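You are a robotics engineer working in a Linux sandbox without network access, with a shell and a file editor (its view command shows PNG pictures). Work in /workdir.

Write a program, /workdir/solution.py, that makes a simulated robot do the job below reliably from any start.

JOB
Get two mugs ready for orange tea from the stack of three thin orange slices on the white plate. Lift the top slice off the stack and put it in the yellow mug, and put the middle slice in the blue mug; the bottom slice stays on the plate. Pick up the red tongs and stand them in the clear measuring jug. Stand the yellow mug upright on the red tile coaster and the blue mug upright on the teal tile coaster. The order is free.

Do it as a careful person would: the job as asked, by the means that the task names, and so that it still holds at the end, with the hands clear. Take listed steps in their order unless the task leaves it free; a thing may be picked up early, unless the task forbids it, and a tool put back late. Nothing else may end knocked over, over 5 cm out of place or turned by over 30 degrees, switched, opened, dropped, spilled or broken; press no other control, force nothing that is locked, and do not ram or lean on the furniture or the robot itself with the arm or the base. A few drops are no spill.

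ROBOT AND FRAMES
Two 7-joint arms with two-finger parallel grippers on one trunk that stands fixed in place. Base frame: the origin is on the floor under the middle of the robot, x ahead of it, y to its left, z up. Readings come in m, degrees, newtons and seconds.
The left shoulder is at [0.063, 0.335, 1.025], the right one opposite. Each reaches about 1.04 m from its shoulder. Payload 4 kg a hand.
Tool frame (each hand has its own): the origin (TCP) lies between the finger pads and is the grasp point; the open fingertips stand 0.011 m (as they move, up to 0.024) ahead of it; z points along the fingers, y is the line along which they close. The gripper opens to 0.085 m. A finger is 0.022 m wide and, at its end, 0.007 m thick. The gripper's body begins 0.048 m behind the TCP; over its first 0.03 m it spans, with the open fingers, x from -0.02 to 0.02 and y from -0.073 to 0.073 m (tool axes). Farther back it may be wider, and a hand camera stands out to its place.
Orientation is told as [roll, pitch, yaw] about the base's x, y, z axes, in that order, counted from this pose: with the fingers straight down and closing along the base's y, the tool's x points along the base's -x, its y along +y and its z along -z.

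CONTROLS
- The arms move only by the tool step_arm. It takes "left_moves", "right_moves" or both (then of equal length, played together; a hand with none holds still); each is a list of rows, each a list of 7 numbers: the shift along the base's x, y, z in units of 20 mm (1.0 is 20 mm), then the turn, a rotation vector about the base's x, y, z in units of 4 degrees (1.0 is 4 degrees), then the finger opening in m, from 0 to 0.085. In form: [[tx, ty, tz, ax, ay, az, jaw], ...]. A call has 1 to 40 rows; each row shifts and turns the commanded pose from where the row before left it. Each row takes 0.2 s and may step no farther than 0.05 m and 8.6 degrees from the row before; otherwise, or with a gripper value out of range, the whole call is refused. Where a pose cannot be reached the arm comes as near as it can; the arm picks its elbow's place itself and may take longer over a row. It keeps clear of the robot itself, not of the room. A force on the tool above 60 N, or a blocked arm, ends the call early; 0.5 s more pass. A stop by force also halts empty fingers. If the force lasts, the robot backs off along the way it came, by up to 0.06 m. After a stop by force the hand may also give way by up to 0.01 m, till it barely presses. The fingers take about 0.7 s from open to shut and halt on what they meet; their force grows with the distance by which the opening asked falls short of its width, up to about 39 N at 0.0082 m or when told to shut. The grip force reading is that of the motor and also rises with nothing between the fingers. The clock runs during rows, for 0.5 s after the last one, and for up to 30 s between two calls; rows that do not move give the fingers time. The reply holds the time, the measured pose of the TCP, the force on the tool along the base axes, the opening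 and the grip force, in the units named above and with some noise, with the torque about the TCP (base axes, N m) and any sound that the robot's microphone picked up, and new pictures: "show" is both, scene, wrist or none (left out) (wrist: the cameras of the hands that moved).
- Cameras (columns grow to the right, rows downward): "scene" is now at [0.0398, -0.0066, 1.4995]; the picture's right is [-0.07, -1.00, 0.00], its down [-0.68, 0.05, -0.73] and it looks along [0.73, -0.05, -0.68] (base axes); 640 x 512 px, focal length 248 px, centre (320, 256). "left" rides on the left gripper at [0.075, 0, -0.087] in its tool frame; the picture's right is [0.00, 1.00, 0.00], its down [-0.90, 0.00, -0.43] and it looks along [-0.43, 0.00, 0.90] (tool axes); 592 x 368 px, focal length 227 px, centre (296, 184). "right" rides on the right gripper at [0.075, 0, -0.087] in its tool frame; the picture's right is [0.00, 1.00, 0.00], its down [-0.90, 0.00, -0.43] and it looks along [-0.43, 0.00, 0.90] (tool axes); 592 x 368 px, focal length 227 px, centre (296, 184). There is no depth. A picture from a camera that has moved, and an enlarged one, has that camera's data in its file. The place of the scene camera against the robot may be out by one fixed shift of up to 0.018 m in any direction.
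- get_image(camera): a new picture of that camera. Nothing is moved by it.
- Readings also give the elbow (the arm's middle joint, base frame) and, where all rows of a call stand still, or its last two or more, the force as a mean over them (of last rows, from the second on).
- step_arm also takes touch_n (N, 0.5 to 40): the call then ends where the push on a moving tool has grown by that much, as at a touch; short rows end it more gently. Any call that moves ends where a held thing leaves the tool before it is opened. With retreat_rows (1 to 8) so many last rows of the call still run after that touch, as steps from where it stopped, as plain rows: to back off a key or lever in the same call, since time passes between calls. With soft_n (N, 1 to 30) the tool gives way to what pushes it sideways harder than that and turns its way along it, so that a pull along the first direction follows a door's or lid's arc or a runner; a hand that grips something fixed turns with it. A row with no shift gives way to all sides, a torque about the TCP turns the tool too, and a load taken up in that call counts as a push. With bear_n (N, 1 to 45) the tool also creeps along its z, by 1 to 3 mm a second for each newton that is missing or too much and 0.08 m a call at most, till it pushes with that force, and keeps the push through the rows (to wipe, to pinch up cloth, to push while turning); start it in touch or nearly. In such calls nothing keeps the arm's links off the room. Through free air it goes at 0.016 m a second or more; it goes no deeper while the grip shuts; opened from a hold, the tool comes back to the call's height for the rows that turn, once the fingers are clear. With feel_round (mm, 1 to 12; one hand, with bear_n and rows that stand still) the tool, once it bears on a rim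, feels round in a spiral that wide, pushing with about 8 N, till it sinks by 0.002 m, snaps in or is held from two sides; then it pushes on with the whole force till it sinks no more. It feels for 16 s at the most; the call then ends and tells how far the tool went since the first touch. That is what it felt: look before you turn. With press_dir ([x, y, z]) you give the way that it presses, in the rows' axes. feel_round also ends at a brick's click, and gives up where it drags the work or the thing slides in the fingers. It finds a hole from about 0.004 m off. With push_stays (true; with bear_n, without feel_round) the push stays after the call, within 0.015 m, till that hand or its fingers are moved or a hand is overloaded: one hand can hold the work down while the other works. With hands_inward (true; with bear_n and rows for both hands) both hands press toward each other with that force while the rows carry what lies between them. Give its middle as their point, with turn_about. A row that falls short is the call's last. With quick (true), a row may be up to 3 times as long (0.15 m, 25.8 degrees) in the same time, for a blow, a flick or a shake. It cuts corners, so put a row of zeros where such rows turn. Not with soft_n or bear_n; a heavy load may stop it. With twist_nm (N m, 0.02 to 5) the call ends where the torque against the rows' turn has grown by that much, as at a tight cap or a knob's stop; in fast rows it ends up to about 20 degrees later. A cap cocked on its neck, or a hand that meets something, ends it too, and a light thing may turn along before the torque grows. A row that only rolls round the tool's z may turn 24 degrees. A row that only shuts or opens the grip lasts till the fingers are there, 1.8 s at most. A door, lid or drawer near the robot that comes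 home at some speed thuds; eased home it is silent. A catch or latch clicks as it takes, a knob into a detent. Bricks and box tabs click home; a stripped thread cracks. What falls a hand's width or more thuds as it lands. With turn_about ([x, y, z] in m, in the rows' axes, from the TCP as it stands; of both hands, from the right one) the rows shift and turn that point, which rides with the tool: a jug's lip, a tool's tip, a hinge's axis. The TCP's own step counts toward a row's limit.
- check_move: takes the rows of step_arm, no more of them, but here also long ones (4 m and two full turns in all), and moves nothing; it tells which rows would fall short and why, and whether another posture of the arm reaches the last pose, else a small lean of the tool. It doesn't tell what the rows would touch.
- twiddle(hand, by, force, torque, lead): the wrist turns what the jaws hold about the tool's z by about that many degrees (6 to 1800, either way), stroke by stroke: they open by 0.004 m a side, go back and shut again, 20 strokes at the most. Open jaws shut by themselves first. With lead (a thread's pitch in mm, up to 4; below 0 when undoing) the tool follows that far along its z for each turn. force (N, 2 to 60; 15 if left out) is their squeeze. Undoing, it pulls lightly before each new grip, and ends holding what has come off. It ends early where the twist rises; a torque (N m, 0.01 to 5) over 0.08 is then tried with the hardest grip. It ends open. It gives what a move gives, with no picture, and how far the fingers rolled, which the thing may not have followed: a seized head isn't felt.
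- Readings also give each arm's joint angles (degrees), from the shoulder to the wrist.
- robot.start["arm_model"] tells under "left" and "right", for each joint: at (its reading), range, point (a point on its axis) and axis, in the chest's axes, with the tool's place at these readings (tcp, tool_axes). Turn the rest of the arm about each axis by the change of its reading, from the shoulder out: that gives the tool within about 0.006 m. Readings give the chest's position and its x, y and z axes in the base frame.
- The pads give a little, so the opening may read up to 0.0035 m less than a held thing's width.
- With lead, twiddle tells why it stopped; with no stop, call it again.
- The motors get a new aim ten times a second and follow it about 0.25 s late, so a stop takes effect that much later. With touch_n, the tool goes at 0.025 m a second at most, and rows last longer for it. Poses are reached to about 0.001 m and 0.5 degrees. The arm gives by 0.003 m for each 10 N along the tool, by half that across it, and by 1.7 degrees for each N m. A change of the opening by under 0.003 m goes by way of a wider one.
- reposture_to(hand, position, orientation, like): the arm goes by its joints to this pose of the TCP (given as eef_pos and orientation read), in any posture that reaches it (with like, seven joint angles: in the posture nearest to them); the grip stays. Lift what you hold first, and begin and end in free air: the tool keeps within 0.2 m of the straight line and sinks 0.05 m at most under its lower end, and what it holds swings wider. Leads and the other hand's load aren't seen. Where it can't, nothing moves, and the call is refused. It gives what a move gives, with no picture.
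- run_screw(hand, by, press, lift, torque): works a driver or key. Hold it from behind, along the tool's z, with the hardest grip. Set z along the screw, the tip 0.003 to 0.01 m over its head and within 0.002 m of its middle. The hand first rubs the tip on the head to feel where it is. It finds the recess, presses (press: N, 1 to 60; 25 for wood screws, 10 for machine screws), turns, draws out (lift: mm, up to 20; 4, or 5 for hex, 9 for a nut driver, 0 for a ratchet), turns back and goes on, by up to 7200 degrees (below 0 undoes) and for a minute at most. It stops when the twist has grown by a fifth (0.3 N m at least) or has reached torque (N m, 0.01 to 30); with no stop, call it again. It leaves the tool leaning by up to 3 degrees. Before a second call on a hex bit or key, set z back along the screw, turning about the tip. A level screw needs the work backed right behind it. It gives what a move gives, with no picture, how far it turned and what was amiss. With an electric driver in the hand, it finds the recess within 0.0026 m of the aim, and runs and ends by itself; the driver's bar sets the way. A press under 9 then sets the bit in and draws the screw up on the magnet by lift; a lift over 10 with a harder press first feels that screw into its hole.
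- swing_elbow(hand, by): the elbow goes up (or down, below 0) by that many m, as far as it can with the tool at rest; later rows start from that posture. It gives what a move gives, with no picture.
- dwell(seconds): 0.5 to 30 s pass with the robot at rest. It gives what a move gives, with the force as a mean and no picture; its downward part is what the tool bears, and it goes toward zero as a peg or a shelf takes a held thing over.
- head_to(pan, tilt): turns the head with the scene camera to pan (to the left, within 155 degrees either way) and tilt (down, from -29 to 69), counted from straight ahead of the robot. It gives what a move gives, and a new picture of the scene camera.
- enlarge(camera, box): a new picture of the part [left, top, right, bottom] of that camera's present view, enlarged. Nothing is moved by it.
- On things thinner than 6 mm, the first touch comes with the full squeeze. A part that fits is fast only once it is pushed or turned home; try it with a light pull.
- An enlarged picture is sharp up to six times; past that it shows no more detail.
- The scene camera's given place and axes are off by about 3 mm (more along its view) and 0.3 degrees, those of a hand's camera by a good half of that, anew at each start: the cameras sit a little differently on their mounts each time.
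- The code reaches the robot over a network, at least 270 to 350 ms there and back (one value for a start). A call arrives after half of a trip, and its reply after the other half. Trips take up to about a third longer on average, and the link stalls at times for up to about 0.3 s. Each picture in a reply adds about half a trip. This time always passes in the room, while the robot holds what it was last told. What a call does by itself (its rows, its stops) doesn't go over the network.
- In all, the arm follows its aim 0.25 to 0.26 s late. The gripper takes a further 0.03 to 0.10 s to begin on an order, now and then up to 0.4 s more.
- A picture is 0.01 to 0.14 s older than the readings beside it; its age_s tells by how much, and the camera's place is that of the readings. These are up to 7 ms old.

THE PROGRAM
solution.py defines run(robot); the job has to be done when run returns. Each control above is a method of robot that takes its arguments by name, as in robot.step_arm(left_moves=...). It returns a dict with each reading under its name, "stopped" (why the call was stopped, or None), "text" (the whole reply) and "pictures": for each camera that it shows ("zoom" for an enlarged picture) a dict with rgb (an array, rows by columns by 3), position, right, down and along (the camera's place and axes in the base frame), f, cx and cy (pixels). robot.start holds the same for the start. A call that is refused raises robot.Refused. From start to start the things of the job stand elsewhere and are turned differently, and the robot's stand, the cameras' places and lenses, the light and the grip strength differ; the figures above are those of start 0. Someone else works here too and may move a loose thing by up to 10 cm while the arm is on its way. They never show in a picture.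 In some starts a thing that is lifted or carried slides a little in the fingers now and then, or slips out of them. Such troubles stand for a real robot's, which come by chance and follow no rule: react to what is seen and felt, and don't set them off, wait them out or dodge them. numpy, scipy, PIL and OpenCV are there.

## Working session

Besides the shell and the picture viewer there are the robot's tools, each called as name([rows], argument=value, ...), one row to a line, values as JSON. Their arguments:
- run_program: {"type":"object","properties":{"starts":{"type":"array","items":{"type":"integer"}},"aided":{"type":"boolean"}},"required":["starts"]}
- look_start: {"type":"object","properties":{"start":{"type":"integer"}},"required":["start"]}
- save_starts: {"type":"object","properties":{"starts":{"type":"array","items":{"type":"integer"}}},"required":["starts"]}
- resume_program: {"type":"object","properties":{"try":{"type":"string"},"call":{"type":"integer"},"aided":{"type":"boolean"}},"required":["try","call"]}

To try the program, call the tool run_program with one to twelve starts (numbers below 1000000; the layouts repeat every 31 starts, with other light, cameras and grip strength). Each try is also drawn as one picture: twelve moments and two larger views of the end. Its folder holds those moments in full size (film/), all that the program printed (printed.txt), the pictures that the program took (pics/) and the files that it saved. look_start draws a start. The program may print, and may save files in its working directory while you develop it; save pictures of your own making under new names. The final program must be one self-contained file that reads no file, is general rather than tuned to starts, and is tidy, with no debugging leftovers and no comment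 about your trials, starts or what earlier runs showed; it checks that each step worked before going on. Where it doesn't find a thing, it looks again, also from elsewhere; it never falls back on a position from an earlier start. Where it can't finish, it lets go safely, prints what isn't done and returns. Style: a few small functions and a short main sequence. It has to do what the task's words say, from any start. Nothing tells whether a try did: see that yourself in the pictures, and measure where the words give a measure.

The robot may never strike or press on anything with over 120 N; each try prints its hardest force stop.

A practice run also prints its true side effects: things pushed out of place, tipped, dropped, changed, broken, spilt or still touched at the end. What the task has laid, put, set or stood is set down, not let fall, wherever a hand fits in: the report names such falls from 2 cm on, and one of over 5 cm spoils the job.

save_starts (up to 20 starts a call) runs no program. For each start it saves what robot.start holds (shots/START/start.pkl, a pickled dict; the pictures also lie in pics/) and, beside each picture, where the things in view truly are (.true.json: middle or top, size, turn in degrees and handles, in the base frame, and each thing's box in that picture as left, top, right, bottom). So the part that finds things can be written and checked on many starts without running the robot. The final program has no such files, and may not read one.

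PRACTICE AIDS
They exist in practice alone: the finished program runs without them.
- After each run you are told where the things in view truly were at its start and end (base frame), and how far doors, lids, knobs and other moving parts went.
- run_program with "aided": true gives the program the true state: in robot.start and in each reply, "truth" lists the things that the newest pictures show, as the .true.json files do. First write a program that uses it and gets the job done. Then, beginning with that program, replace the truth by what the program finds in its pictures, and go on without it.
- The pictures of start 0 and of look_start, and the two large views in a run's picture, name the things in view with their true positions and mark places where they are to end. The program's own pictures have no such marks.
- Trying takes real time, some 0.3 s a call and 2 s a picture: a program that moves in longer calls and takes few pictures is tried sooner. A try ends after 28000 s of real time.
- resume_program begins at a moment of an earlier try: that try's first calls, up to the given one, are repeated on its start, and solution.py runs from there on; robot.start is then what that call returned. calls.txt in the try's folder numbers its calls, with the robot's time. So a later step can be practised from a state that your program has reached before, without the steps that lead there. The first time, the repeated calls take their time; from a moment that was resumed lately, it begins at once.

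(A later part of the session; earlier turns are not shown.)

run_program(starts=[12,14,7,9,46,33,34,36,37,39,41,44], aided=true)

```text
start 12: the program ran to its end; ended at 594 s after 199 calls; force stops 0; side effects: measure was pushed out of place; picture: runs/010_start12/film.png
truly, at the start (base frame, m): orange slice middle [0.515, -0.36, 0.9], turned 90.0 degrees; mug middle [0.478, 0.141, 0.92], turned -89.0 degrees; orange slice middle [0.515, -0.36, 0.892], turned 90.0 degrees; mug middle [0.543, -0.09, 0.92], turned -162.0 degrees; tongs middle [0.731, 0.268, 0.89], turned -53.0 degrees; measuring jug middle [0.47, 0.345, 0.947], turned -110.0 degrees; tile coaster middle [0.843, 0.063, 0.879], turned -4.0 degrees; tile coaster middle [0.768, -0.114, 0.879], turned 76.0 degrees; fruit plate middle [0.532, -0.33, 0.884], turned 90.0 degrees; orange slice middle [0.515, -0.36, 0.884], turned 90.0 degrees
truly, at the end (base frame, m): orange slice middle [0.841, 0.064, 0.893], turned 36.0 degrees; mug middle [0.828, 0.052, 0.928], turned -136.0 degrees; mug middle [0.749, -0.116, 0.928], turned -168.0 degrees; tongs middle [0.45, 0.362, 1.01], turned 164.0 degrees; measuring jug middle [0.413, 0.377, 0.947], turned -111.0 degrees; tile coaster middle [0.843, 0.063, 0.879], turned -4.0 degrees; tile coaster middle [0.768, -0.114, 0.879], turned 76.0 degrees; coffee bag middle [0.62, -0.99, 0.937], turned 75.0 degrees; repellent bottle middle [0.58, 0.635, 0.953], turned 16.0 degrees; candle jar lid middle [0.675, 0.62, 0.97], turned 90.0 degrees; hand gel bottle middle [0.585, 0.56, 0.975], turned -18.0 degrees; citronella candle jar middle [0.675, 0.62, 0.925], turned 90.0 degrees; tea tin lid middle [0.652, 0.54, 0.948], turned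 90.0 degrees
truly, parts that move: plate drawer slides from 0 (shut) to 425 (open) mm: 0 at the start, 0 to 0 on the way, 0 at the end; cutlery top drawer slides from 0 (shut) to 425 (open) mm: 0 at the start, 0 to 0 on the way, 0 at the end; linen top drawer slides from 0 (shut) to 425 (open) mm: 0 at the start, 0 to 0 on the way, 0 at the end
Trouble: the right arm fell short or was stopped: stopped in row 6 (right hand): the held thing left the tool; the commanded pose is now the measured one.
Trouble: the tongs do not come down on the jug's floor.
Not done: nothing

start 14: the program ran to its end; ended at 414 s after 143 calls; force stops 0; side effects: none; picture: runs/010_start14/film.png
truly, at the start (base frame, m): orange slice middle [0.717, -0.41, 0.9], turned 90.0 degrees; mug middle [0.511, -0.016, 0.92], turned -24.0 degrees; orange slice middle [0.717, -0.41, 0.892], turned 90.0 degrees; mug middle [0.674, -0.111, 0.92], turned 89.0 degrees; tongs middle [0.891, 0.092, 0.89], turned -70.0 degrees; measuring jug middle [0.653, 0.291, 0.947], turned 58.0 degrees; tile coaster middle [0.708, 0.081, 0.879], turned 91.0 degrees; tile coaster middle [0.944, -0.138, 0.879], turned 144.0 degrees
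truly, at the end (base frame, m): mug middle [0.722, 0.073, 0.928], turned -24.0 degrees; mug middle [0.959, -0.127, 0.928], turned 37.0 degrees; tongs middle [0.685, 0.286, 1.009], turned -149.0 degrees; measuring jug middle [0.653, 0.291, 0.947], turned 58.0 degrees; tile coaster middle [0.708, 0.081, 0.879], turned 91.0 degrees; tile coaster middle [0.944, -0.138, 0.879], turned 144.0 degrees; coffee bag middle [0.62, -1.04, 0.937], turned 75.0 degrees; repellent bottle middle [0.58, 0.585, 0.953], turned 16.0 degrees; candle jar lid middle [0.675, 0.57, 0.97], turned 90.0 degrees; hand gel bottle middle [0.585, 0.51, 0.975], turned -18.0 degrees; citronella candle jar middle [0.675, 0.57, 0.925], turned 90.0 degrees
truly, parts that move: plate drawer slides from 0 (shut) to 425 (open) mm: 0 at the start, 0 to 0 on the way, 0 at the end; cutlery top drawer slides from 0 (shut) to 425 (open) mm: 0 at the start, 0 to 0 on the way, 0 at the end
Not done: nothing

start 7: the program ran to its end; ended at 418 s after 143 calls; force stops 0; side effects: none; picture: runs/010_start7/film.png
truly, at the start (base frame, m): orange slice middle [0.56, -0.452, 0.9], turned 90.0 degrees; mug middle [0.454, 0.057, 0.92], turned 14.0 degrees; orange slice middle [0.56, -0.452, 0.892], turned 90.0 degrees; mug middle [0.507, -0.169, 0.92], turned -131.0 degrees; tongs middle [0.64, -0.043, 0.89], turned 177.0 degrees; measuring jug middle [0.54, 0.382, 0.947], turned -91.0 degrees; tile coaster middle [0.734, 0.064, 0.879], turned 170.0 degrees; tile coaster middle [0.681, -0.18, 0.879], turned -4.0 degrees
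truly, at the end (base frame, m): orange slice middle [0.733, 0.064, 0.893], turned 93.0 degrees; mug middle [0.75, 0.068, 0.928], turned 14.0 degrees; mug middle [0.668, -0.194, 0.928], turned -131.0 degrees; tongs middle [0.564, 0.37, 1.006], turned -72.0 degrees; measuring jug middle [0.54, 0.382, 0.947], turned -91.0 degrees; tile coaster middle [0.734, 0.064, 0.879], turned 170.0 degrees; tile coaster middle [0.681, -0.18, 0.879], turned -4.0 degrees; coffee bag middle [0.62, -0.94, 0.937], turned 75.0 degrees; repellent bottle middle [0.58, 0.685, 0.953], turned 16.0 degrees; candle jar lid middle [0.675, 0.67, 0.97], turned 90.0 degrees; hand gel bottle middle [0.585, 0.61, 0.975], turned -18.0 degrees; citronella candle jar middle [0.675, 0.67, 0.925], turned 90.0 degrees; tea tin lid middle [0.652, 0.59, 0.948], turned 90.0 degrees; tea tin middle [0.652, 0.59, 0.914], turned 90.0 degrees; rattan tray middle [0.72, 0.64, 0.902], turned -180.0 degrees
truly, parts that move: cutlery top drawer slides from 0 (shut) to 425 (open) mm: 0 at the start, 0 to 0 on the way, 0 at the end; plate drawer slides from 0 (shut) to 425 (open) mm: 0 at the start, 0 to 0 on the way, 0 at the end
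Not done: nothing

start 9: the program ran to its end; ended at 430 s after 146 calls; force stops 0; side effects: measure tipped; measure was pushed out of place; picture: runs/010_start9/film.png
truly, at the start (base frame, m): orange slice middle [0.56, -0.264, 0.9], turned 90.0 degrees; mug middle [0.506, 0.269, 0.92], turned 176.0 degrees; orange slice middle [0.56, -0.264, 0.892], turned 90.0 degrees; mug middle [0.502, 0.018, 0.92], turned -17.0 degrees; tongs middle [0.735, 0.322, 0.89], turned 5.0 degrees; measuring jug middle [0.474, 0.435, 0.947], turned 90.0 degrees; tile coaster middle [0.857, -0.066, 0.879], turned -50.0 degrees; tile coaster middle [0.798, 0.098, 0.879], turned 37.0 degrees; fruit plate middle [0.577, -0.234, 0.884], turned 90.0 degrees; orange slice middle [0.56, -0.264, 0.884], turned 90.0 degrees
truly, at the end (base frame, m): mug middle [0.838, -0.063, 0.928], turned 168.0 degrees; mug middle [0.814, 0.095, 0.928], turned -13.0 degrees; tongs middle [0.444, 0.546, 0.912], turned -111.0 degrees; measuring jug middle [0.362, 0.141, 0.049], turned -54.0 degrees; tile coaster middle [0.857, -0.066, 0.879], turned -50.0 degrees; tile coaster middle [0.798, 0.098, 0.879], turned 37.0 degrees; coffee bag middle [0.62, -0.94, 0.937], turned 75.0 degrees; repellent bottle middle [0.58, 0.685, 0.953], turned 16.0 degrees; candle jar lid middle [0.675, 0.67, 0.97], turned 90.0 degrees; hand gel bottle middle [0.585, 0.61, 0.975], turned -18.0 degrees; citronella candle jar middle [0.675, 0.67, 0.925], turned 90.0 degrees; tea tin lid middle [0.652, 0.59, 0.948], turned 90.0 degrees; tea tin middle [0.652, 0.59, 0.914], turned 90.0 degrees
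truly, parts that move: plate drawer slides from 0 (shut) to 425 (open) mm: 0 at the start, 0 to 0 on the way, 0 at the end; linen top drawer slides from 0 (shut) to 425 (open) mm: 0 at the start, 0 to 0 on the way, 0 at the end
Not done: the tongs in the jug

start 46: the program ran to its end; ended at 507 s after 172 calls; force stops 0; side effects: slice broken; picture: runs/010_start46/film.png
truly, at the start (base frame, m): orange slice middle [0.56, -0.332, 0.9], turned 90.0 degrees; mug middle [0.532, 0.154, 0.92], turned -7.0 degrees; orange slice middle [0.56, -0.332, 0.892], turned 90.0 degrees; mug middle [0.446, -0.081, 0.92], turned -87.0 degrees; tongs middle [0.718, 0.426, 0.89], turned 107.0 degrees; measuring jug middle [0.517, 0.408, 0.947], turned -71.0 degrees; tile coaster middle [0.77, 0.092, 0.879], turned -48.0 degrees; tile coaster middle [0.857, -0.055, 0.879], turned -162.0 degrees; fruit plate middle [0.577, -0.302, 0.884], turned 90.0 degrees; orange slice middle [0.56, -0.332, 0.884], turned 90.0 degrees
truly, at the end (base frame, m): orange slice middle [0.769, 0.093, 0.893], turned 99.0 degrees; mug middle [0.787, 0.093, 0.928], turned 1.0 degrees; mug middle [0.845, -0.067, 0.928], turned -136.0 degrees; tongs middle [0.477, 0.394, 1.02], turned -118.0 degrees; measuring jug middle [0.517, 0.408, 0.947], turned -71.0 degrees; tile coaster middle [0.77, 0.092, 0.879], turned -48.0 degrees; tile coaster middle [0.857, -0.055, 0.879], turned -162.0 degrees; repellent bottle middle [0.58, 0.735, 0.953], turned 16.0 degrees; coffee bag middle [0.62, -0.89, 0.937], turned 75.0 degrees; candle jar lid middle [0.675, 0.72, 0.97], turned 90.0 degrees; hand gel bottle middle [0.585, 0.66, 0.975], turned -18.0 degrees; citronella candle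 jar middle [0.675, 0.72, 0.925], turned 90.0 degrees; tea tin lid middle [0.652, 0.64, 0.948], turned 90.0 degrees; tea tin middle [0.652, 0.64, 0.914], turned 90.0 degrees; rattan tray middle [0.72, 0.69, 0.902], turned -180.0 degrees; wrapped papaya gift soap middle [0.79, -0.91, 0.885], turned -165.0 degrees
truly, parts that move: cutlery top drawer slides from 0 (shut) to 425 (open) mm: 0 at the start, 0 to 0 on the way, 0 at the end; plate drawer slides from 0 (shut) to 425 (open) mm: 0 at the start, 0 to 0 on the way, 0 at the end
Trouble: the right arm fell short or was stopped: stopped in row 1 (right hand): the held thing left the tool; the commanded pose is now the measured one.
Not done: nothing

start 33: the program ran to its end; ended at 12 s after 3 calls; force stops 0; side effects: none; picture: runs/010_start33/film.png
truly, at the start (base frame, m): orange slice middle [0.497, -0.31, 0.9], turned 90.0 degrees; mug middle [0.435, 0.081, 0.92], turned 92.0 degrees; orange slice middle [0.497, -0.31, 0.892], turned 90.0 degrees; mug middle [0.571, 0.007, 0.92], turned 52.0 degrees; tongs middle [0.701, 0.36, 0.89], turned -151.0 degrees; measuring jug middle [0.453, 0.369, 0.947], turned -84.0 degrees; tile coaster middle [0.721, 0.108, 0.879], turned -26.0 degrees; tile coaster middle [0.708, -0.116, 0.879], turned -19.0 degrees; fruit plate middle [0.514, -0.28, 0.884], turned 90.0 degrees; orange slice middle [0.497, -0.31, 0.884], turned 90.0 degrees
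truly, at the end (base frame, m): orange slice middle [0.497, -0.31, 0.9], turned 90.0 degrees; mug middle [0.435, 0.081, 0.92], turned 92.0 degrees; orange slice middle [0.497, -0.31, 0.892], turned 90.0 degrees; mug middle [0.571, 0.007, 0.92], turned 52.0 degrees; tongs middle [0.701, 0.36, 0.89], turned -151.0 degrees; measuring jug middle [0.453, 0.369, 0.947], turned -84.0 degrees; tile coaster middle [0.721, 0.108, 0.879], turned -26.0 degrees; tile coaster middle [0.708, -0.116, 0.879], turned -19.0 degrees; repellent bottle middle [0.58, 0.685, 0.953], turned 16.0 degrees; orange slice middle [0.497, -0.31, 0.884], turned 90.0 degrees; fruit plate middle [0.514, -0.28, 0.884], turned 90.0 degrees; candle jar lid middle [0.675, 0.67, 0.97], turned 90.0 degrees; hand gel bottle middle [0.585, 0.61, 0.975], turned -18.0 degrees; citronella candle jar middle [0.675, 0.67, 0.925], turned 90.0 degrees; tea tin lid middle [0.652, 0.59, 0.948], turned 90.0 degrees; tea tin middle [0.652, 0.59, 0.914], turned 90.0 degrees
Giving up: the right arm fell short or was stopped: None.
Not done: a slice in the yellow mug, a slice in the blue mug, the yellow mug on the red coaster, the blue mug on the teal coaster, the tongs in the jug

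start 34: the program ran to its end; ended at 412 s after 145 calls; force stops 0; side effects: none; picture: runs/010_start34/film.png
truly, at the start (base frame, m): orange slice middle [0.56, -0.389, 0.9], turned 90.0 degrees; mug middle [0.547, 0.016, 0.92], turned 112.0 degrees; orange slice middle [0.56, -0.389, 0.892], turned 90.0 degrees; mug middle [0.51, -0.17, 0.92], turned -164.0 degrees; tongs middle [0.599, 0.273, 0.89], turned 108.0 degrees; measuring jug middle [0.455, 0.406, 0.947], turned 87.0 degrees; tile coaster middle [0.699, 0.003, 0.879], turned 84.0 degrees; tile coaster middle [0.845, -0.304, 0.879], turned -95.0 degrees
truly, at the end (base frame, m): orange slice middle [0.698, 0.001, 0.893], turned 81.0 degrees; mug middle [0.692, 0.018, 0.928], turned 109.0 degrees; mug middle [0.828, -0.311, 0.928], turned -164.0 degrees; tongs middle [0.473, 0.352, 1.011], turned 141.0 degrees; measuring jug middle [0.455, 0.405, 0.947], turned 87.0 degrees; tile coaster middle [0.699, 0.003, 0.879], turned 84.0 degrees; tile coaster middle [0.845, -0.304, 0.879], turned -95.0 degrees; coffee bag middle [0.62, -0.94, 0.937], turned 75.0 degrees; repellent bottle middle [0.58, 0.685, 0.953], turned 16.0 degrees; candle jar lid middle [0.675, 0.67, 0.97], turned 90.0 degrees; hand gel bottle middle [0.585, 0.61, 0.975], turned -18.0 degrees; citronella candle jar middle [0.675, 0.67, 0.925], turned 90.0 degrees; tea tin lid middle [0.652, 0.59, 0.948], turned 90.0 degrees; tea tin middle [0.652, 0.59, 0.914], turned 90.0 degrees; rattan tray middle [0.72, 0.64, 0.902], turned -180.0 degrees
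truly, parts that move: cutlery top drawer slides from 0 (shut) to 425 (open) mm: 0 at the start, 0 to 0 on the way, 0 at the end; plate drawer slides from 0 (shut) to 425 (open) mm: 0 at the start, 0 to 0 on the way, 0 at the end; linen top drawer slides from 0 (shut) to 425 (open) mm: 0 at the start, 0 to 0 on the way, 0 at the end
Trouble: the right arm fell short or was stopped: stopped in row 9 (right hand): the held thing left the tool; the commanded pose is now the measured one.
Not done: nothing

start 36: the program ran to its end; ended at 406 s after 143 calls; force stops 0; side effects: none; picture: runs/010_start36/film.png
truly, at the start (base frame, m): orange slice middle [0.498, -0.31, 0.9], turned 90.0 degrees; mug middle [0.5, 0.131, 0.92], turned -93.0 degrees; orange slice middle [0.498, -0.31, 0.892], turned 90.0 degrees; mug middle [0.435, -0.032, 0.92], turned -93.0 degrees; tongs middle [0.749, 0.283, 0.89], turned -159.0 degrees; measuring jug middle [0.478, 0.328, 0.947], turned -54.0 degrees; tile coaster middle [0.806, -0.075, 0.879], turned 175.0 degrees; tile coaster middle [0.741, -0.233, 0.879], turned -92.0 degrees; fruit plate middle [0.515, -0.28, 0.884], turned 90.0 degrees; orange slice middle [0.498, -0.31, 0.884], turned 90.0 degrees
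truly, at the end (base frame, m): mug middle [0.793, -0.088, 0.928], turned -134.0 degrees; mug middle [0.734, -0.248, 0.928], turned -122.0 degrees; tongs middle [0.491, 0.313, 1.006], turned -74.0 degrees; measuring jug middle [0.477, 0.328, 0.947], turned -54.0 degrees; tile coaster middle [0.806, -0.075, 0.879], turned 175.0 degrees; tile coaster middle [0.741, -0.233, 0.879], turned -92.0 degrees; coffee bag middle [0.62, -0.94, 0.937], turned 75.0 degrees; repellent bottle middle [0.58, 0.685, 0.953], turned 16.0 degrees; candle jar lid middle [0.675, 0.67, 0.97], turned 90.0 degrees; hand gel bottle middle [0.585, 0.61, 0.975], turned -18.0 degrees; citronella candle jar middle [0.675, 0.67, 0.925], turned 90.0 degrees; tea tin lid middle [0.652, 0.59, 0.948], turned 90.0 degrees; tea tin middle [0.652, 0.59, 0.914], turned 90.0 degrees; rattan tray middle [0.72, 0.64, 0.902], turned -180.0 degrees
truly, parts that move: plate drawer slides from 0 (shut) to 425 (open) mm: 0 at the start, 0 to 0 on the way, 0 at the end; linen top drawer slides from 0 (shut) to 425 (open) mm: 0 at the start, 0 to 0 on the way, 0 at the end
Not done: nothing

start 37: the program ran to its end; ended at 696 s after 231 calls; force stops 0; side effects: measure was pushed out of place; picture: runs/010_start37/film.png
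truly, at the start (base frame, m): orange slice middle [0.56, -0.461, 0.9], turned 90.0 degrees; mug middle [0.511, -0.052, 0.92], turned -70.0 degrees; orange slice middle [0.56, -0.461, 0.892], turned 90.0 degrees; mug middle [0.477, -0.231, 0.92], turned -44.0 degrees; tongs middle [0.748, 0.238, 0.89], turned 177.0 degrees; measuring jug middle [0.52, 0.136, 0.947], turned -89.0 degrees; tile coaster middle [0.677, -0.241, 0.879], turned 55.0 degrees; tile coaster middle [0.844, -0.119, 0.879], turned 34.0 degrees
truly, at the end (base frame, m): mug middle [0.683, -0.257, 0.928], turned -74.0 degrees; mug middle [0.856, -0.132, 0.928], turned -45.0 degrees; tongs middle [0.478, 0.116, 1.022], turned -109.0 degrees; measuring jug middle [0.488, 0.153, 0.947], turned -31.0 degrees; tile coaster middle [0.677, -0.241, 0.879], turned 55.0 degrees; tile coaster middle [0.844, -0.119, 0.879], turned 34.0 degrees; coffee bag middle [0.62, -0.99, 0.937], turned 75.0 degrees; repellent bottle middle [0.58, 0.635, 0.953], turned 16.0 degrees; candle jar lid middle [0.675, 0.62, 0.97], turned 90.0 degrees; hand gel bottle middle [0.585, 0.56, 0.975], turned -18.0 degrees; citronella candle jar middle [0.675, 0.62, 0.925], turned 90.0 degrees; tea tin lid middle [0.652, 0.54, 0.948], turned 90.0 degrees
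truly, parts that move: cutlery top drawer slides from 0 (shut) to 425 (open) mm: 0 at the start, 0 to 0 on the way, 0 at the end; plate drawer slides from 0 (shut) to 425 (open) mm: 0 at the start, 0 to 0 on the way, 0 at the end
Trouble: the right arm fell short or was stopped: stopped in row 6 (right hand): the held thing left the tool; the commanded pose is now the measured one.
Trouble: the tongs do not come down on the jug's floor.
Trouble: the tongs do not come down on the jug's floor.
Not done: nothing

start 39: the program ran to its end; ended at 411 s after 143 calls; force stops 0; side effects: none; picture: runs/010_start39/film.png
truly, at the start (base frame, m): orange slice middle [0.503, -0.41, 0.9], turned 90.0 degrees; mug middle [0.45, 0.008, 0.92], turned 90.0 degrees; orange slice middle [0.503, -0.41, 0.892], turned 90.0 degrees; mug middle [0.49, -0.137, 0.92], turned -114.0 degrees; tongs middle [0.788, 0.313, 0.89], turned -154.0 degrees; measuring jug middle [0.466, 0.187, 0.947], turned 75.0 degrees; tile coaster middle [0.818, -0.044, 0.879], turned -116.0 degrees; tile coaster middle [0.659, -0.042, 0.879], turned 32.0 degrees; fruit plate middle [0.52, -0.38, 0.884], turned 90.0 degrees; orange slice middle [0.503, -0.41, 0.884], turned 90.0 degrees
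truly, at the end (base frame, m): orange slice middle [0.818, -0.046, 0.893], turned 42.0 degrees; mug middle [0.83, -0.032, 0.928], turned 48.0 degrees; orange slice middle [0.66, -0.043, 0.893], turned 92.0 degrees; mug middle [0.652, -0.059, 0.928], turned -114.0 degrees; tongs middle [0.466, 0.218, 1.02], turned 107.0 degrees; measuring jug middle [0.466, 0.187, 0.947], turned 75.0 degrees; tile coaster middle [0.818, -0.044, 0.879], turned -116.0 degrees; tile coaster middle [0.659, -0.042, 0.879], turned 32.0 degrees; coffee bag middle [0.62, -1.04, 0.937], turned 75.0 degrees; repellent bottle middle [0.58, 0.585, 0.953], turned 16.0 degrees; candle jar lid middle [0.675, 0.57, 0.97], turned 90.0 degrees; hand gel bottle middle [0.585, 0.51, 0.975], turned -18.0 degrees; citronella candle jar middle [0.675, 0.57, 0.925], turned 90.0 degrees
truly, parts that move: plate drawer slides from 0 (shut) to 425 (open) mm: 0 at the start, 0 to 0 on the way, 0 at the end; cutlery top drawer slides from 0 (shut) to 425 (open) mm: 0 at the start, 0 to 0 on the way, 0 at the end
Not done: nothing

start 41: the program ran to its end; ended at 579 s after 200 calls; force stops 0; side effects: none; picture: runs/010_start41/film.png
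truly, at the start (base frame, m): orange slice middle [0.56, -0.48, 0.9], turned 90.0 degrees; mug middle [0.549, 0.06, 0.92], turned -167.0 degrees; orange slice middle [0.56, -0.48, 0.892], turned 90.0 degrees; mug middle [0.542, -0.278, 0.92], turned -170.0 degrees; tongs middle [0.739, 0.147, 0.89], turned -47.0 degrees; measuring jug middle [0.503, 0.266, 0.947], turned 70.0 degrees; tile coaster middle [0.611, -0.125, 0.879], turned -93.0 degrees; tile coaster middle [0.769, -0.468, 0.879], turned 156.0 degrees
truly, at the end (base frame, m): mug middle [0.599, -0.125, 0.928], turned -172.0 degrees; mug middle [0.752, -0.468, 0.928], turned -178.0 degrees; tongs middle [0.534, 0.262, 1.009], turned -138.0 degrees; measuring jug middle [0.5, 0.263, 0.947], turned 71.0 degrees; tile coaster middle [0.611, -0.125, 0.879], turned -93.0 degrees; tile coaster middle [0.769, -0.468, 0.879], turned 156.0 degrees; coffee bag middle [0.62, -1.04, 0.937], turned 75.0 degrees; repellent bottle middle [0.58, 0.585, 0.953], turned 16.0 degrees; candle jar lid middle [0.675, 0.57, 0.97], turned 90.0 degrees; hand gel bottle middle [0.585, 0.51, 0.975], turned -18.0 degrees
truly, parts that move: cutlery top drawer slides from 0 (shut) to 425 (open) mm: 0 at the start, 0 to 0 on the way, 0 at the end; plate drawer slides from 0 (shut) to 425 (open) mm: 0 at the start, 0 to 0 on the way, 0 at the end; linen top drawer slides from 0 (shut) to 425 (open) mm: 0 at the start, 0 to 0 on the way, 0 at the end
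Trouble: the tongs do not come down on the jug's floor.
Trouble: the left arm fell short or was stopped: stopped in row 14 (left hand): the held thing left the tool; the commanded pose is now the measured one.
Not done: nothing

start 44: the program ran to its end; ended at 491 s after 165 calls; force stops 0; side effects: none; picture: runs/010_start44/film.png
truly, at the start (base frame, m): orange slice middle [0.494, -0.41, 0.9], turned 90.0 degrees; mug middle [0.473, 0.079, 0.92], turned -127.0 degrees; orange slice middle [0.494, -0.41, 0.892], turned 90.0 degrees; mug middle [0.446, -0.141, 0.92], turned -93.0 degrees; tongs middle [0.669, 0.25, 0.89], turned -69.0 degrees; measuring jug middle [0.481, 0.281, 0.947], turned -138.0 degrees; tile coaster middle [0.755, 0.038, 0.879], turned -124.0 degrees; tile coaster middle [0.567, -0.096, 0.879], turned 178.0 degrees; fruit plate middle [0.511, -0.38, 0.884], turned 90.0 degrees; orange slice middle [0.494, -0.41, 0.884], turned 90.0 degrees
truly, at the end (base frame, m): orange slice middle [0.754, 0.035, 0.893], turned 63.0 degrees; mug middle [0.739, 0.026, 0.928], turned -148.0 degrees; mug middle [0.563, -0.115, 0.928], turned -97.0 degrees; tongs middle [0.528, 0.275, 1.018], turned -46.0 degrees; measuring jug middle [0.477, 0.281, 0.947], turned -137.0 degrees; tile coaster middle [0.755, 0.038, 0.879], turned -124.0 degrees; tile coaster middle [0.567, -0.096, 0.879], turned 178.0 degrees; coffee bag middle [0.62, -1.04, 0.937], turned 75.0 degrees; repellent bottle middle [0.58, 0.585, 0.953], turned 16.0 degrees; candle jar lid middle [0.675, 0.57, 0.97], turned 90.0 degrees; hand gel bottle middle [0.585, 0.51, 0.975], turned -18.0 degrees; citronella candle jar middle [0.675, 0.57, 0.925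], turned 90.0 degrees
truly, parts that move: plate drawer slides from 0 (shut) to 425 (open) mm: 0 at the start, 0 to 0 on the way, 0 at the end; cutlery top drawer slides from 0 (shut) to 425 (open) mm: 0 at the start, 0 to 0 on the way, 0 at the end; linen top drawer slides from 0 (shut) to 425 (open) mm: 0 at the start, 0 to 0 on the way, 0 at the end
Trouble: the tongs are not between the fingers.
Not done: nothing
```

```bash
cd /workdir; cat lg.py; cat runs/010_start33/log.txt | cut -c1-400; for s in 12 14 7 9 46 34 36 37 39 41 44; do echo == $s; grep -E "F jug|T measuring" runs/010_start$s/log.txt | cut -c1-120 | head -40 | awk '{printf "%s\n",$0}' | head -3; done
```

```text
import sys,re
def show(path, lo=0, hi=10**9, brief=False, full=False):
    insurvey=False; n=0
    for l in open(path):
        l=l.rstrip()
        m=re.match(r'(\d+) ',l)
        if m: n=int(m.group(1))
        if l.startswith('SURVEY'): insurvey=True
        if l.startswith('ERRAND'): insurvey=False
        if not lo<=n<=hi: continue
        if not full:
            if insurvey and not (l.startswith('      T') or l.startswith('TROUBLE') or 'stopped' in l or 'reach' in l or re.search(r'F (stray).* m0\.[1-9]',l) or 'V find' in l): continue
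            if l.startswith('    F') and not insurvey:
                d=re.search(r'd\[(\S+) (\S+)',l)
                if brief and d and abs(float(d.group(1)))+abs(float(d.group(2)))<8: continue
            if brief and m and not ('stopped' in l or 'reach' in l or 'sound' in l): continue
        l=re.sub(r'stopped in row (\d+) \(\w+ hand\): the force on the tool changed.*',r'TOUCH r\1',l)
        l=re.sub(r'; the commanded pose.*','',l)
        if not ('stopped' in l or 'reach' in l or full): l=re.sub(r' J \[.*?\]','',l)
        print(re.sub(r' +',' ',l)[:220])
a=sys.argv[1:]; b='-b' in a; f='-f' in a; a=[x for x in a if x not in('-b','-f')]
show('runs/%s/log.txt'%a[0], *map(int,a[1:]), brief=b, full=f)
      T orange slice [0.497, -0.31, 0.9] yaw 90.0 tilt 0 [0.896, 0.904] 
      T mug [0.435, 0.081, 0.92] yaw 92.0 tilt 0 [0.875, 0.965] 
      T orange slice [0.497, -0.31, 0.892] yaw 90.0 tilt 0 [0.888, 0.896] 
      T mug [0.571, 0.007, 0.92] yaw 52.0 tilt 0 [0.875, 0.965] 
      T tongs [0.701, 0.36, 0.89] yaw -151.0 tilt 0 [0.875, 0.905] 
      T measuring jug [0.453, 0.369, 0.947] yaw -84.0 tilt 0 [0.875, 1.02] 
      T tile coaster [0.721, 0.108, 0.879] yaw -26.0 tilt 0 [0.875, 0.883] 
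      T tile coaster [0.708, -0.116, 0.879] yaw -19.0 tilt 0 [0.875, 0.883] 
      T fruit plate [0.514, -0.28, 0.884] yaw 90.0 tilt 0 [0.875, 0.892] 
      T orange slice [0.497, -0.31, 0.884] yaw 90.0 tilt 0 [0.88, 0.888] 
SURVEY {}
1 t9 reposture_to left J [-48 16 2 80 -2 29 2] [0.4997, 0.8497, 1.2199] 
2 reposture_to right REFUSED stopped it found no way there; nothing moved
3 t12 r 21  [ 0.401 -0.271  1.212] err [-98.9 578.6 -8.4] jaw 0.085 w 0.0849 g 0 F [1 -0 -0] J [-18 19 -64 65 30 117 176]  right hand out of reach, approached as far as the arm can: row 6 (row 6: joint 6, 7 at its end (1 is at the shoulder); short by 0.036 m and 6.0 degrees)
TROUBLE the right arm fell short or was stopped: None
== 12
      T measuring jug [0.47, 0.345, 0.947] yaw -110.0 tilt 0 [0.875, 1.02] 
    F jug [0.472 0.356 0.875] -108 m0.43  1.1s
    F jug [0.477 0.357 0.875] -111 m0.44 d[5.0 1.0 0.0] 1.1s
== 14
      T measuring jug [0.653, 0.291, 0.947] yaw 58.0 tilt 0 [0.875, 1.02] 
    F jug [0.6415 0.279  0.875 ] 57 m0.79  1.1s
    F jug [0.6415 0.2795 0.875 ] 57 m0.83 d[0.0 0.5 0.0] 0.7s
== 7
      T measuring jug [0.54, 0.382, 0.947] yaw -91.0 tilt 0 [0.875, 1.02] 
    F jug [0.5375 0.3965 0.875 ] -90 m0.62  1.1s
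    F jug [0.5375 0.397  0.875 ] -90 m0.61 d[0.0 0.5 0.0] 0.5s
== 9
      T measuring jug [0.474, 0.435, 0.947] yaw 90.0 tilt 0 [0.875, 1.02] 
    F jug [0.472 0.42  0.875] 90 m0.54  1.1s
    F jug [0.472  0.4205 0.875 ] 90 m0.54 d[0.0 0.5 0.0] 0.5s
== 46
      T measuring jug [0.517, 0.408, 0.947] yaw -71.0 tilt 0 [0.875, 1.02] 
    F jug [0.509  0.4205 0.875 ] -69 m0.59  1.1s
    F jug [0.509  0.4205 0.875 ] -69 m0.58 d[0.0 0.0 0.0] 0.6s
== 34
      T measuring jug [0.455, 0.406, 0.947] yaw 87.0 tilt 0 [0.875, 1.02] 
    F jug [0.452 0.391 0.875] 87 m0.49  1.1s
    F jug [0.4545 0.3895 0.875 ] 87 m0.68 d[2.5 -1.5 0.0] 1.0s
== 36
      T measuring jug [0.478, 0.328, 0.947] yaw -54.0 tilt 0 [0.875, 1.02] 
    F jug [0.467  0.3395 0.875 ] -51 m0.53  1.1s
    F jug [0.467 0.339 0.875] -51 m0.53 d[0.0 -0.5 0.0] 0.5s
== 37
      T measuring jug [0.52, 0.136, 0.947] yaw -89.0 tilt 0 [0.875, 1.02] 
    F jug [0.518 0.151 0.875] -87 m0.65  1.2s
    F jug [0.518 0.151 0.875] -90 m0.64 d[0.0 0.0 0.0] 0.6s
== 39
      T measuring jug [0.466, 0.187, 0.947] yaw 75.0 tilt 0 [0.875, 1.02] 
    F jug [0.4605 0.172  0.875 ] 75 m0.71  1.1s
    F jug [0.4145 0.098  0.875 ] 135 m0.12 d[-46.0 -74.0 0.0] 0.2s
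== 41
      T measuring jug [0.503, 0.266, 0.947] yaw 70.0 tilt 0 [0.875, 1.02] 
    F jug [0.496  0.2485 0.875 ] 72 m0.68  1.1s
    F jug [0.496 0.249 0.875] 72 m0.68 d[0.0 0.5 0.0] 0.5s
== 44
      T measuring jug [0.481, 0.281, 0.947] yaw -138.0 tilt 0 [0.875, 1.02] 
    F jug [0.4915 0.289  0.875 ] -138 m0.70  1.1s
    F jug [0.4925 0.2885 0.875 ] -141 m0.72 d[1.0 -0.5 0.0] 0.6s
```

```bash
cd /workdir; n=$(grep -n "ERRAND the tongs" runs/010_start9/log.txt | head -1 | cut -d: -f1); grep -E "F jug|T measuring" runs/010_start9/log.txt | cut -c1-120; tail -n +$n runs/010_start9/log.txt | cut -c1-220 | head -120
```

```text
      T measuring jug [0.474, 0.435, 0.947] yaw 90.0 tilt 0 [0.875, 1.02] 
    F jug [0.472 0.42  0.875] 90 m0.54  1.1s
    F jug [0.472  0.4205 0.875 ] 90 m0.54 d[0.0 0.5 0.0] 0.5s
    F jug [0.4715 0.4205 0.875 ] 90 m0.55 d[-0.5 0.0 0.0] 0.8s
    F jug [0.4745 0.4165 0.875 ] 75 m0.30 d[3.0 -4.0 0.0] 0.1s
    F jug [0.4735 0.4165 0.875 ] -3 m0.19 d[-1.0 0.0 0.0] 0.1s
    F jug [0.4735 0.4165 0.875 ] -3 m0.19 d[-1.0 0.0 0.0] 0.2s
    F jug [0.472 0.42  0.875] 90 m0.54 d[-2.5 3.5 0.0] 0.6s
    F jug [0.4715 0.421  0.875 ] 90 m0.55 d[-0.5 1.0 0.0] 0.5s
    F jug [0.476  0.4195 0.875 ] 96 m0.25 d[4.5 -1.5 0.0] 0.1s
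    F jug [0.3875 0.4965 0.875 ] -81 m0.22 d[-84.0 75.5 0.0] 0.1s
      T measuring jug [0.441, 0.435, 0.96] yaw 82.0 tilt 23 [0.867, 1.053] dist 0.27
      T measuring jug [0.362, 0.141, 0.049] yaw -54.0 tilt 86 [-0.046, 0.144] dist 1.06
    F jug [0.471  0.4085 0.875 ] 72 m0.01 d[-0.5 -12.5 0.0] 0.6s
    F jug [0.6055 0.493  0.875 ] 87 m0.15 d[134.0 72.0 0.0] 0.7s
    F jug [ 0.803 -0.003  0.875] -27 m0.18  1.1s
    F jug [0.4645 0.4065 0.875 ] 69 m0.01 d[-7.0 -14.5 0.0] 1.1s
    F jug [0.6065 0.493  0.875 ] 24 m0.20 d[135.0 72.0 0.0] 1.3s
    F jug [8.08e-01 5.00e-04 8.75e-01] -30 m0.18  1.9s
ERRAND the tongs in the jug
  PLAN left 2.23 [0.69  0.308 0.906] az6 t25 xaz6 0.2s
  PLAN right 6.19 [0.655 0.301 0.906] az16 t46 xaz175 0.2s
117 t339 reposture_to left J [-49 16 1 80 -0 29 -0] [0.5, 0.8495, 1.2196] 
118 t343 l 19  [0.66  0.305 1.057] err [-0.6 -0.5 -2.7] jaw 0.064 w 0.0644 g 0 F [0 0 0] J [-6 24 -16 80 15 53 -20] 
119 t344 swing_elbow left J [-6 24 -16 80 15 53 -20] [0.6604, 0.3052, 1.0574] 
120 t346 l 1 look [0.66  0.305 1.057] err [-0.6 -0.4 -2.6] jaw 0.064 w 0.0644 g 0 F [-0 0 -0] J [-6 24 -16 80 15 53 -20] 
    F blue mug [0.796  0.1014 0.883 ] -12 m0.60 d[-1.0 2.0 0.0] 0.1s
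    F teal coaster [0.797 0.1   0.875] 38 m0.59 d[0.0 2.0 0.0] 0.1s
    F tongs [0.7386 0.3093 0.875 ] 5 m0.89 d[-0.5 -4.0 0.0] 0.2s
  PLAN left 2.27 [0.69  0.305 0.906] az5 t25 xaz5 0.2s
121 t350 l 15 touch [0.66  0.305 0.991] err [-1.2 2.2 -0.6] jaw 0.064 w 0.0644 g 0 F [-0 1 1] J [-5 27 -14 88 17 42 -22] 
122 t351 l 1 look [0.66  0.305 0.992] err [-1.1 2.2 -0.3] jaw 0.064 w 0.0644 g 0 F [0 1 -0] J [-5 27 -14 88 17 42 -22] 
    F teal coaster [0.797 0.101 0.875] 38 m0.61 d[0.0 1.0 0.0] 0.1s
    F tongs [0.7366 0.3087 0.875 ] 5 m0.91 d[-1.9 -0.5 0.0] 0.2s
  PLAN left 2.25 [0.688 0.304 0.906] az5 t25 xaz5 0.2s
123 t354 l 5  [0.688 0.305 0.94 ] err [-0.1 0.7 -1.2] jaw 0.064 w 0.0644 g 0 F [0 0 -1] J [-4 34 -12 87 19 36 -24] 
124 t356 l 8 touch [0.687 0.304 0.906] err [-0.9 0.5 -1.0] jaw 0.064 w 0.0644 g 0 F [0 -0 -0] J [-2 36 -10 90 20 31 -25] 
125 t359 l 5  [0.687 0.304 0.907] err [-0.8 0.7 0.0] jaw 0.014 w 0.0159 g 7 F [-0 0 3] J [-2 36 -11 90 20 32 -25] 
      T tongs [0.736, 0.309, 0.89] yaw -1.0 tilt 0 [0.875, 0.905] tool [37.0 -0.3 36.1]
126 t360 l 2  [0.687 0.304 0.907] err [-0.9 0.7 0.0] jaw 0.000 w 0.0131 g 28 F [-1 2 4] J [-2 36 -10 90 20 31 -25] 
      T tongs [0.736, 0.307, 0.89] yaw -2.0 tilt 0 [0.875, 0.905] tool [36.9 1.7 36.2]
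127 t362 l 6  [0.688 0.303 0.946] err [0.1 -0.8 -0.9] jaw 0.000 w 0.0131 g 28 F [-0 -0 -1] J [-4 33 -14 86 20 38 -24] 
      T tongs [0.737, 0.305, 0.929] yaw -2.0 tilt 0 [0.914, 0.944] tool [36.9 2.2 36.1]
  PLACE [0.472 0.446 1.06 ] az90 t48 xaz-90 0.0s
128 t366 l 15  [0.594 0.494 1.141] err [-2.7 -1.6 -1.1] jaw 0.000 w 0.0131 g 27 F [0 -0 -1] J [-9 34 -18 51 41 99 58] 
      T tongs [0.61, 0.484, 1.092] yaw -56.0 tilt 54 [0.973, 1.212] tool [37.1 2.3 36.6]
129 t368 l 1 look [0.594 0.494 1.14 ] err [-2.7 -1.5 -1.5] jaw 0.000 w 0.0131 g 28 F [0 0 -2] J [-9 34 -18 51 41 99 58] 
    F jug [0.476  0.4195 0.875 ] 96 m0.25 d[4.5 -1.5 0.0] 0.1s
    F jug [0.3875 0.4965 0.875 ] -81 m0.22 d[-84.0 75.5 0.0] 0.1s
  PLACE [0.472 0.446 1.06 ] az90 t48 xaz-90 0.0s
130 t371 l 10  [0.471 0.446 1.227] err [-0.8 0.1 1.2] jaw 0.000 w 0.0131 g 28 F [1 0 -1] J [0 17 -22 73 52 106 76] 
      T tongs [0.469, 0.448, 1.174] yaw -113.0 tilt 73 [1.04, 1.309] tool [37.6 1.9 36.8]
      T measuring jug [0.441, 0.435, 0.96] yaw 82.0 tilt 23 [0.867, 1.053] dist 0.27
131 t0 enlarge None 
132 t379 l 39 touch [0.471 0.446 1.061] err [-1.3 0.3 21.5] jaw 0.000 w 0.0131 g 28 F [-0 -0 -1] J [-1 23 -23 97 52 88 53] stopped in row 35 (left hand): the force on the tool changed by as much as was asked; the command
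      T tongs [0.469, 0.448, 1.009] yaw -113.0 tilt 73 [0.874, 1.144] tool [37.2 2.2 36.1]
      T measuring jug [0.362, 0.141, 0.049] yaw -54.0 tilt 86 [-0.046, 0.144] dist 1.06
133 t384 l 8  [0.471 0.446 1.061] err [-0.2 -0.1 0.5] jaw 0.060 w 0.0606 g 0 F [0 1 0] J [-1 23 -23 97 52 88 53] 
      T tongs [0.444, 0.546, 0.912] yaw -111.0 tilt 90 [0.875, 0.949] tool [43.9 28.1 174.1]
134 t385 l 2  [0.471 0.446 1.061] err [-0.2 -0.1 0.5] jaw 0.085 w 0.0852 g 0 F [-0 -0 0] J [-1 23 -23 97 52 88 53] 
135 t389 l 14  [0.47  0.348 1.148] err [0.0 -1.1 0.6] jaw 0.085 w 0.0852 g 0 F [-1 -1 -1] J [11 23 -25 79 49 108 56] 
136 t390 l 1  [0.47  0.348 1.148] err [0.0 -1.0 0.6] jaw 0.085 w 0.0852 g 0 F [0 0 -0] J [11 23 -25 79 49 108 56] 
137 t396 l 26  [0.5   0.852 1.221] err [0.4 2.5 1.4] jaw 0.085 w 0.0852 g 0 F [0 -1 -1] J [-46 16 5 80 -4 30 3] 
END True
SURVEY {'thorough': False}
138 t397 reposture_to left J [-49 16 1 80 -1 29 1] [0.4996, 0.8498, 1.2211] 
139 t398 reposture_to right J [-49 16 0 80 -0 29 -0] [0.5005, -0.8495, 1.2203] 
140 t402 both 15 [0.4622, 0.3368, 1.2494] [0.4607, -0.3427, 1.2495] J [-16 10 -20 59 4 104 -2] [-18 10 -21 59 4 104 -2] 
141 t405 both 7 [0.5692, 0.1889, 1.2593] [0.5688, -0.1896, 1.2601] J [6 22 -26 44 19 98 -23] [6 22 -26 44 19 98 -24] 
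142 t407 both 6 [0.7081, 0.262, 1.2589] [0.7086, -0.2585, 1.2607] J [-3 24 -23 50 20 70 -15] [-3 25 -24 49 20 71 -16] 
143 t412 both 18 [0.4984, 0.8498, 1.2214] [0.4983, -0.8531, 1.2186] J [-54 16 -5 80 4 30 -2] [-53 16 -4 80 3 29 -2] 
    F tray [0.702 0.528 0.875] 0 m0.89 d[0.0 0.0 0.0] 0.0s
    F yellow mug [ 0.8548 -0.0663  0.883 ] 168 m0.77 d[-0.5 0.5 0.0] 0.9s
    F blue mug [0.7975 0.0999 0.883 ] -12 m0.75 d[1.5 -1.5 0.0] 0.9s
    F red coaster [ 0.857 -0.065  0.875] 40 m0.16 d[2.0 1.0 0.0] 0.1s
    F teal coaster [0.797 0.098 0.875] 36 m0.64 d[0.0 -3.0 0.0] 0.1s
    F stack [ 0.5595 -0.2635  0.888 ] 0 m0.83 d[0.0 0.5 0.0] 0.1s
    F stray slice [0.4475 0.5205 0.895 ] 0 m-0.00  0.2s
    F plate [ 0.577 -0.234  0.875] 0 m0.73 d[0.0 0.0 0.0] 0.0s
    F jug [0.471  0.4085 0.875 ] 72 m0.01 d[-0.5 -12.5 0.0] 0.6s
    F jug [0.6055 0.493  0.875 ] 87 m0.15 d[134.0 72.0 0.0] 0.7s
    F jug [ 0.803 -0.003  0.875] -27 m0.18  1.1s
    F tongs [0.4321 0.5471 0.875 ] -117 m0.64  1.1s
144 t422 both 20 [0.4775, 0.1502, 1.2514] [0.4819, -0.1532, 1.254] J [4 20 -40 49 20 107 -35] [4 20 -40 48 20 108 -34] 
145 t426 both 11 [0.6196, 0.4609, 1.2496] [0.6216, -0.4606, 1.2482] J [-36 23 -36 49 11 84 7] [-35 24 -36 49 11 84 7] 
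146 t429 both 13 [0.5001, 0.8522, 1.2227] [0.5001, -0.8556, 1.2188] J [-63 17 -18 79 13 30 -9] [-63 18 -18 79 14 30 -10] 
    F tray [0.698 0.528 0.875] 0 m0.90 d[-4.0 0.0 0.0] 0.0s
    F yellow mug [ 0.8548 -0.0663  0.883 ] 168 m0.77 d[-0.0 0.0 0.0] 1.5s
    F blue mug [0.797  0.0999 0.883 ] -12 m0.75 d[-0.5 0.0 0.0] 1.5s
    F red coaster [ 0.857 -0.064  0.875] 40 m0.10 d[2.0 2.0 0.0] 0.1s
    F teal coaster [0.797 0.099 0.875] 36 m0.51 d[0.0 1.0 0.0] 0.1s
    F stack [ 0.5595 -0.263   0.888 ] 0 m0.83 d[0.0 0.5 0.0] 0.1s
    F stray slice [0.444  0.5175 0.895 ] 0 m-0.00  0.2s
    F plate [ 0.577 -0.234  0.875] 0 m0.73 d[0.0 0.0 0.0] 0.1s
    F jug [0.4645 0.4065 0.875 ] 69 m0.01 d[-7.0 -14.5 0.0] 1.1s
    F jug [0.6065 0.493  0.875 ] 24 m0.20 d[135.0 72.0 0.0] 1.3s
    F jug [8.08e-01 5.00e-04 8.75e-01] -30 m0.18  1.9s
    F tongs [0.4335 0.5472 0.875 ] -116 m0.64  1.2s
```

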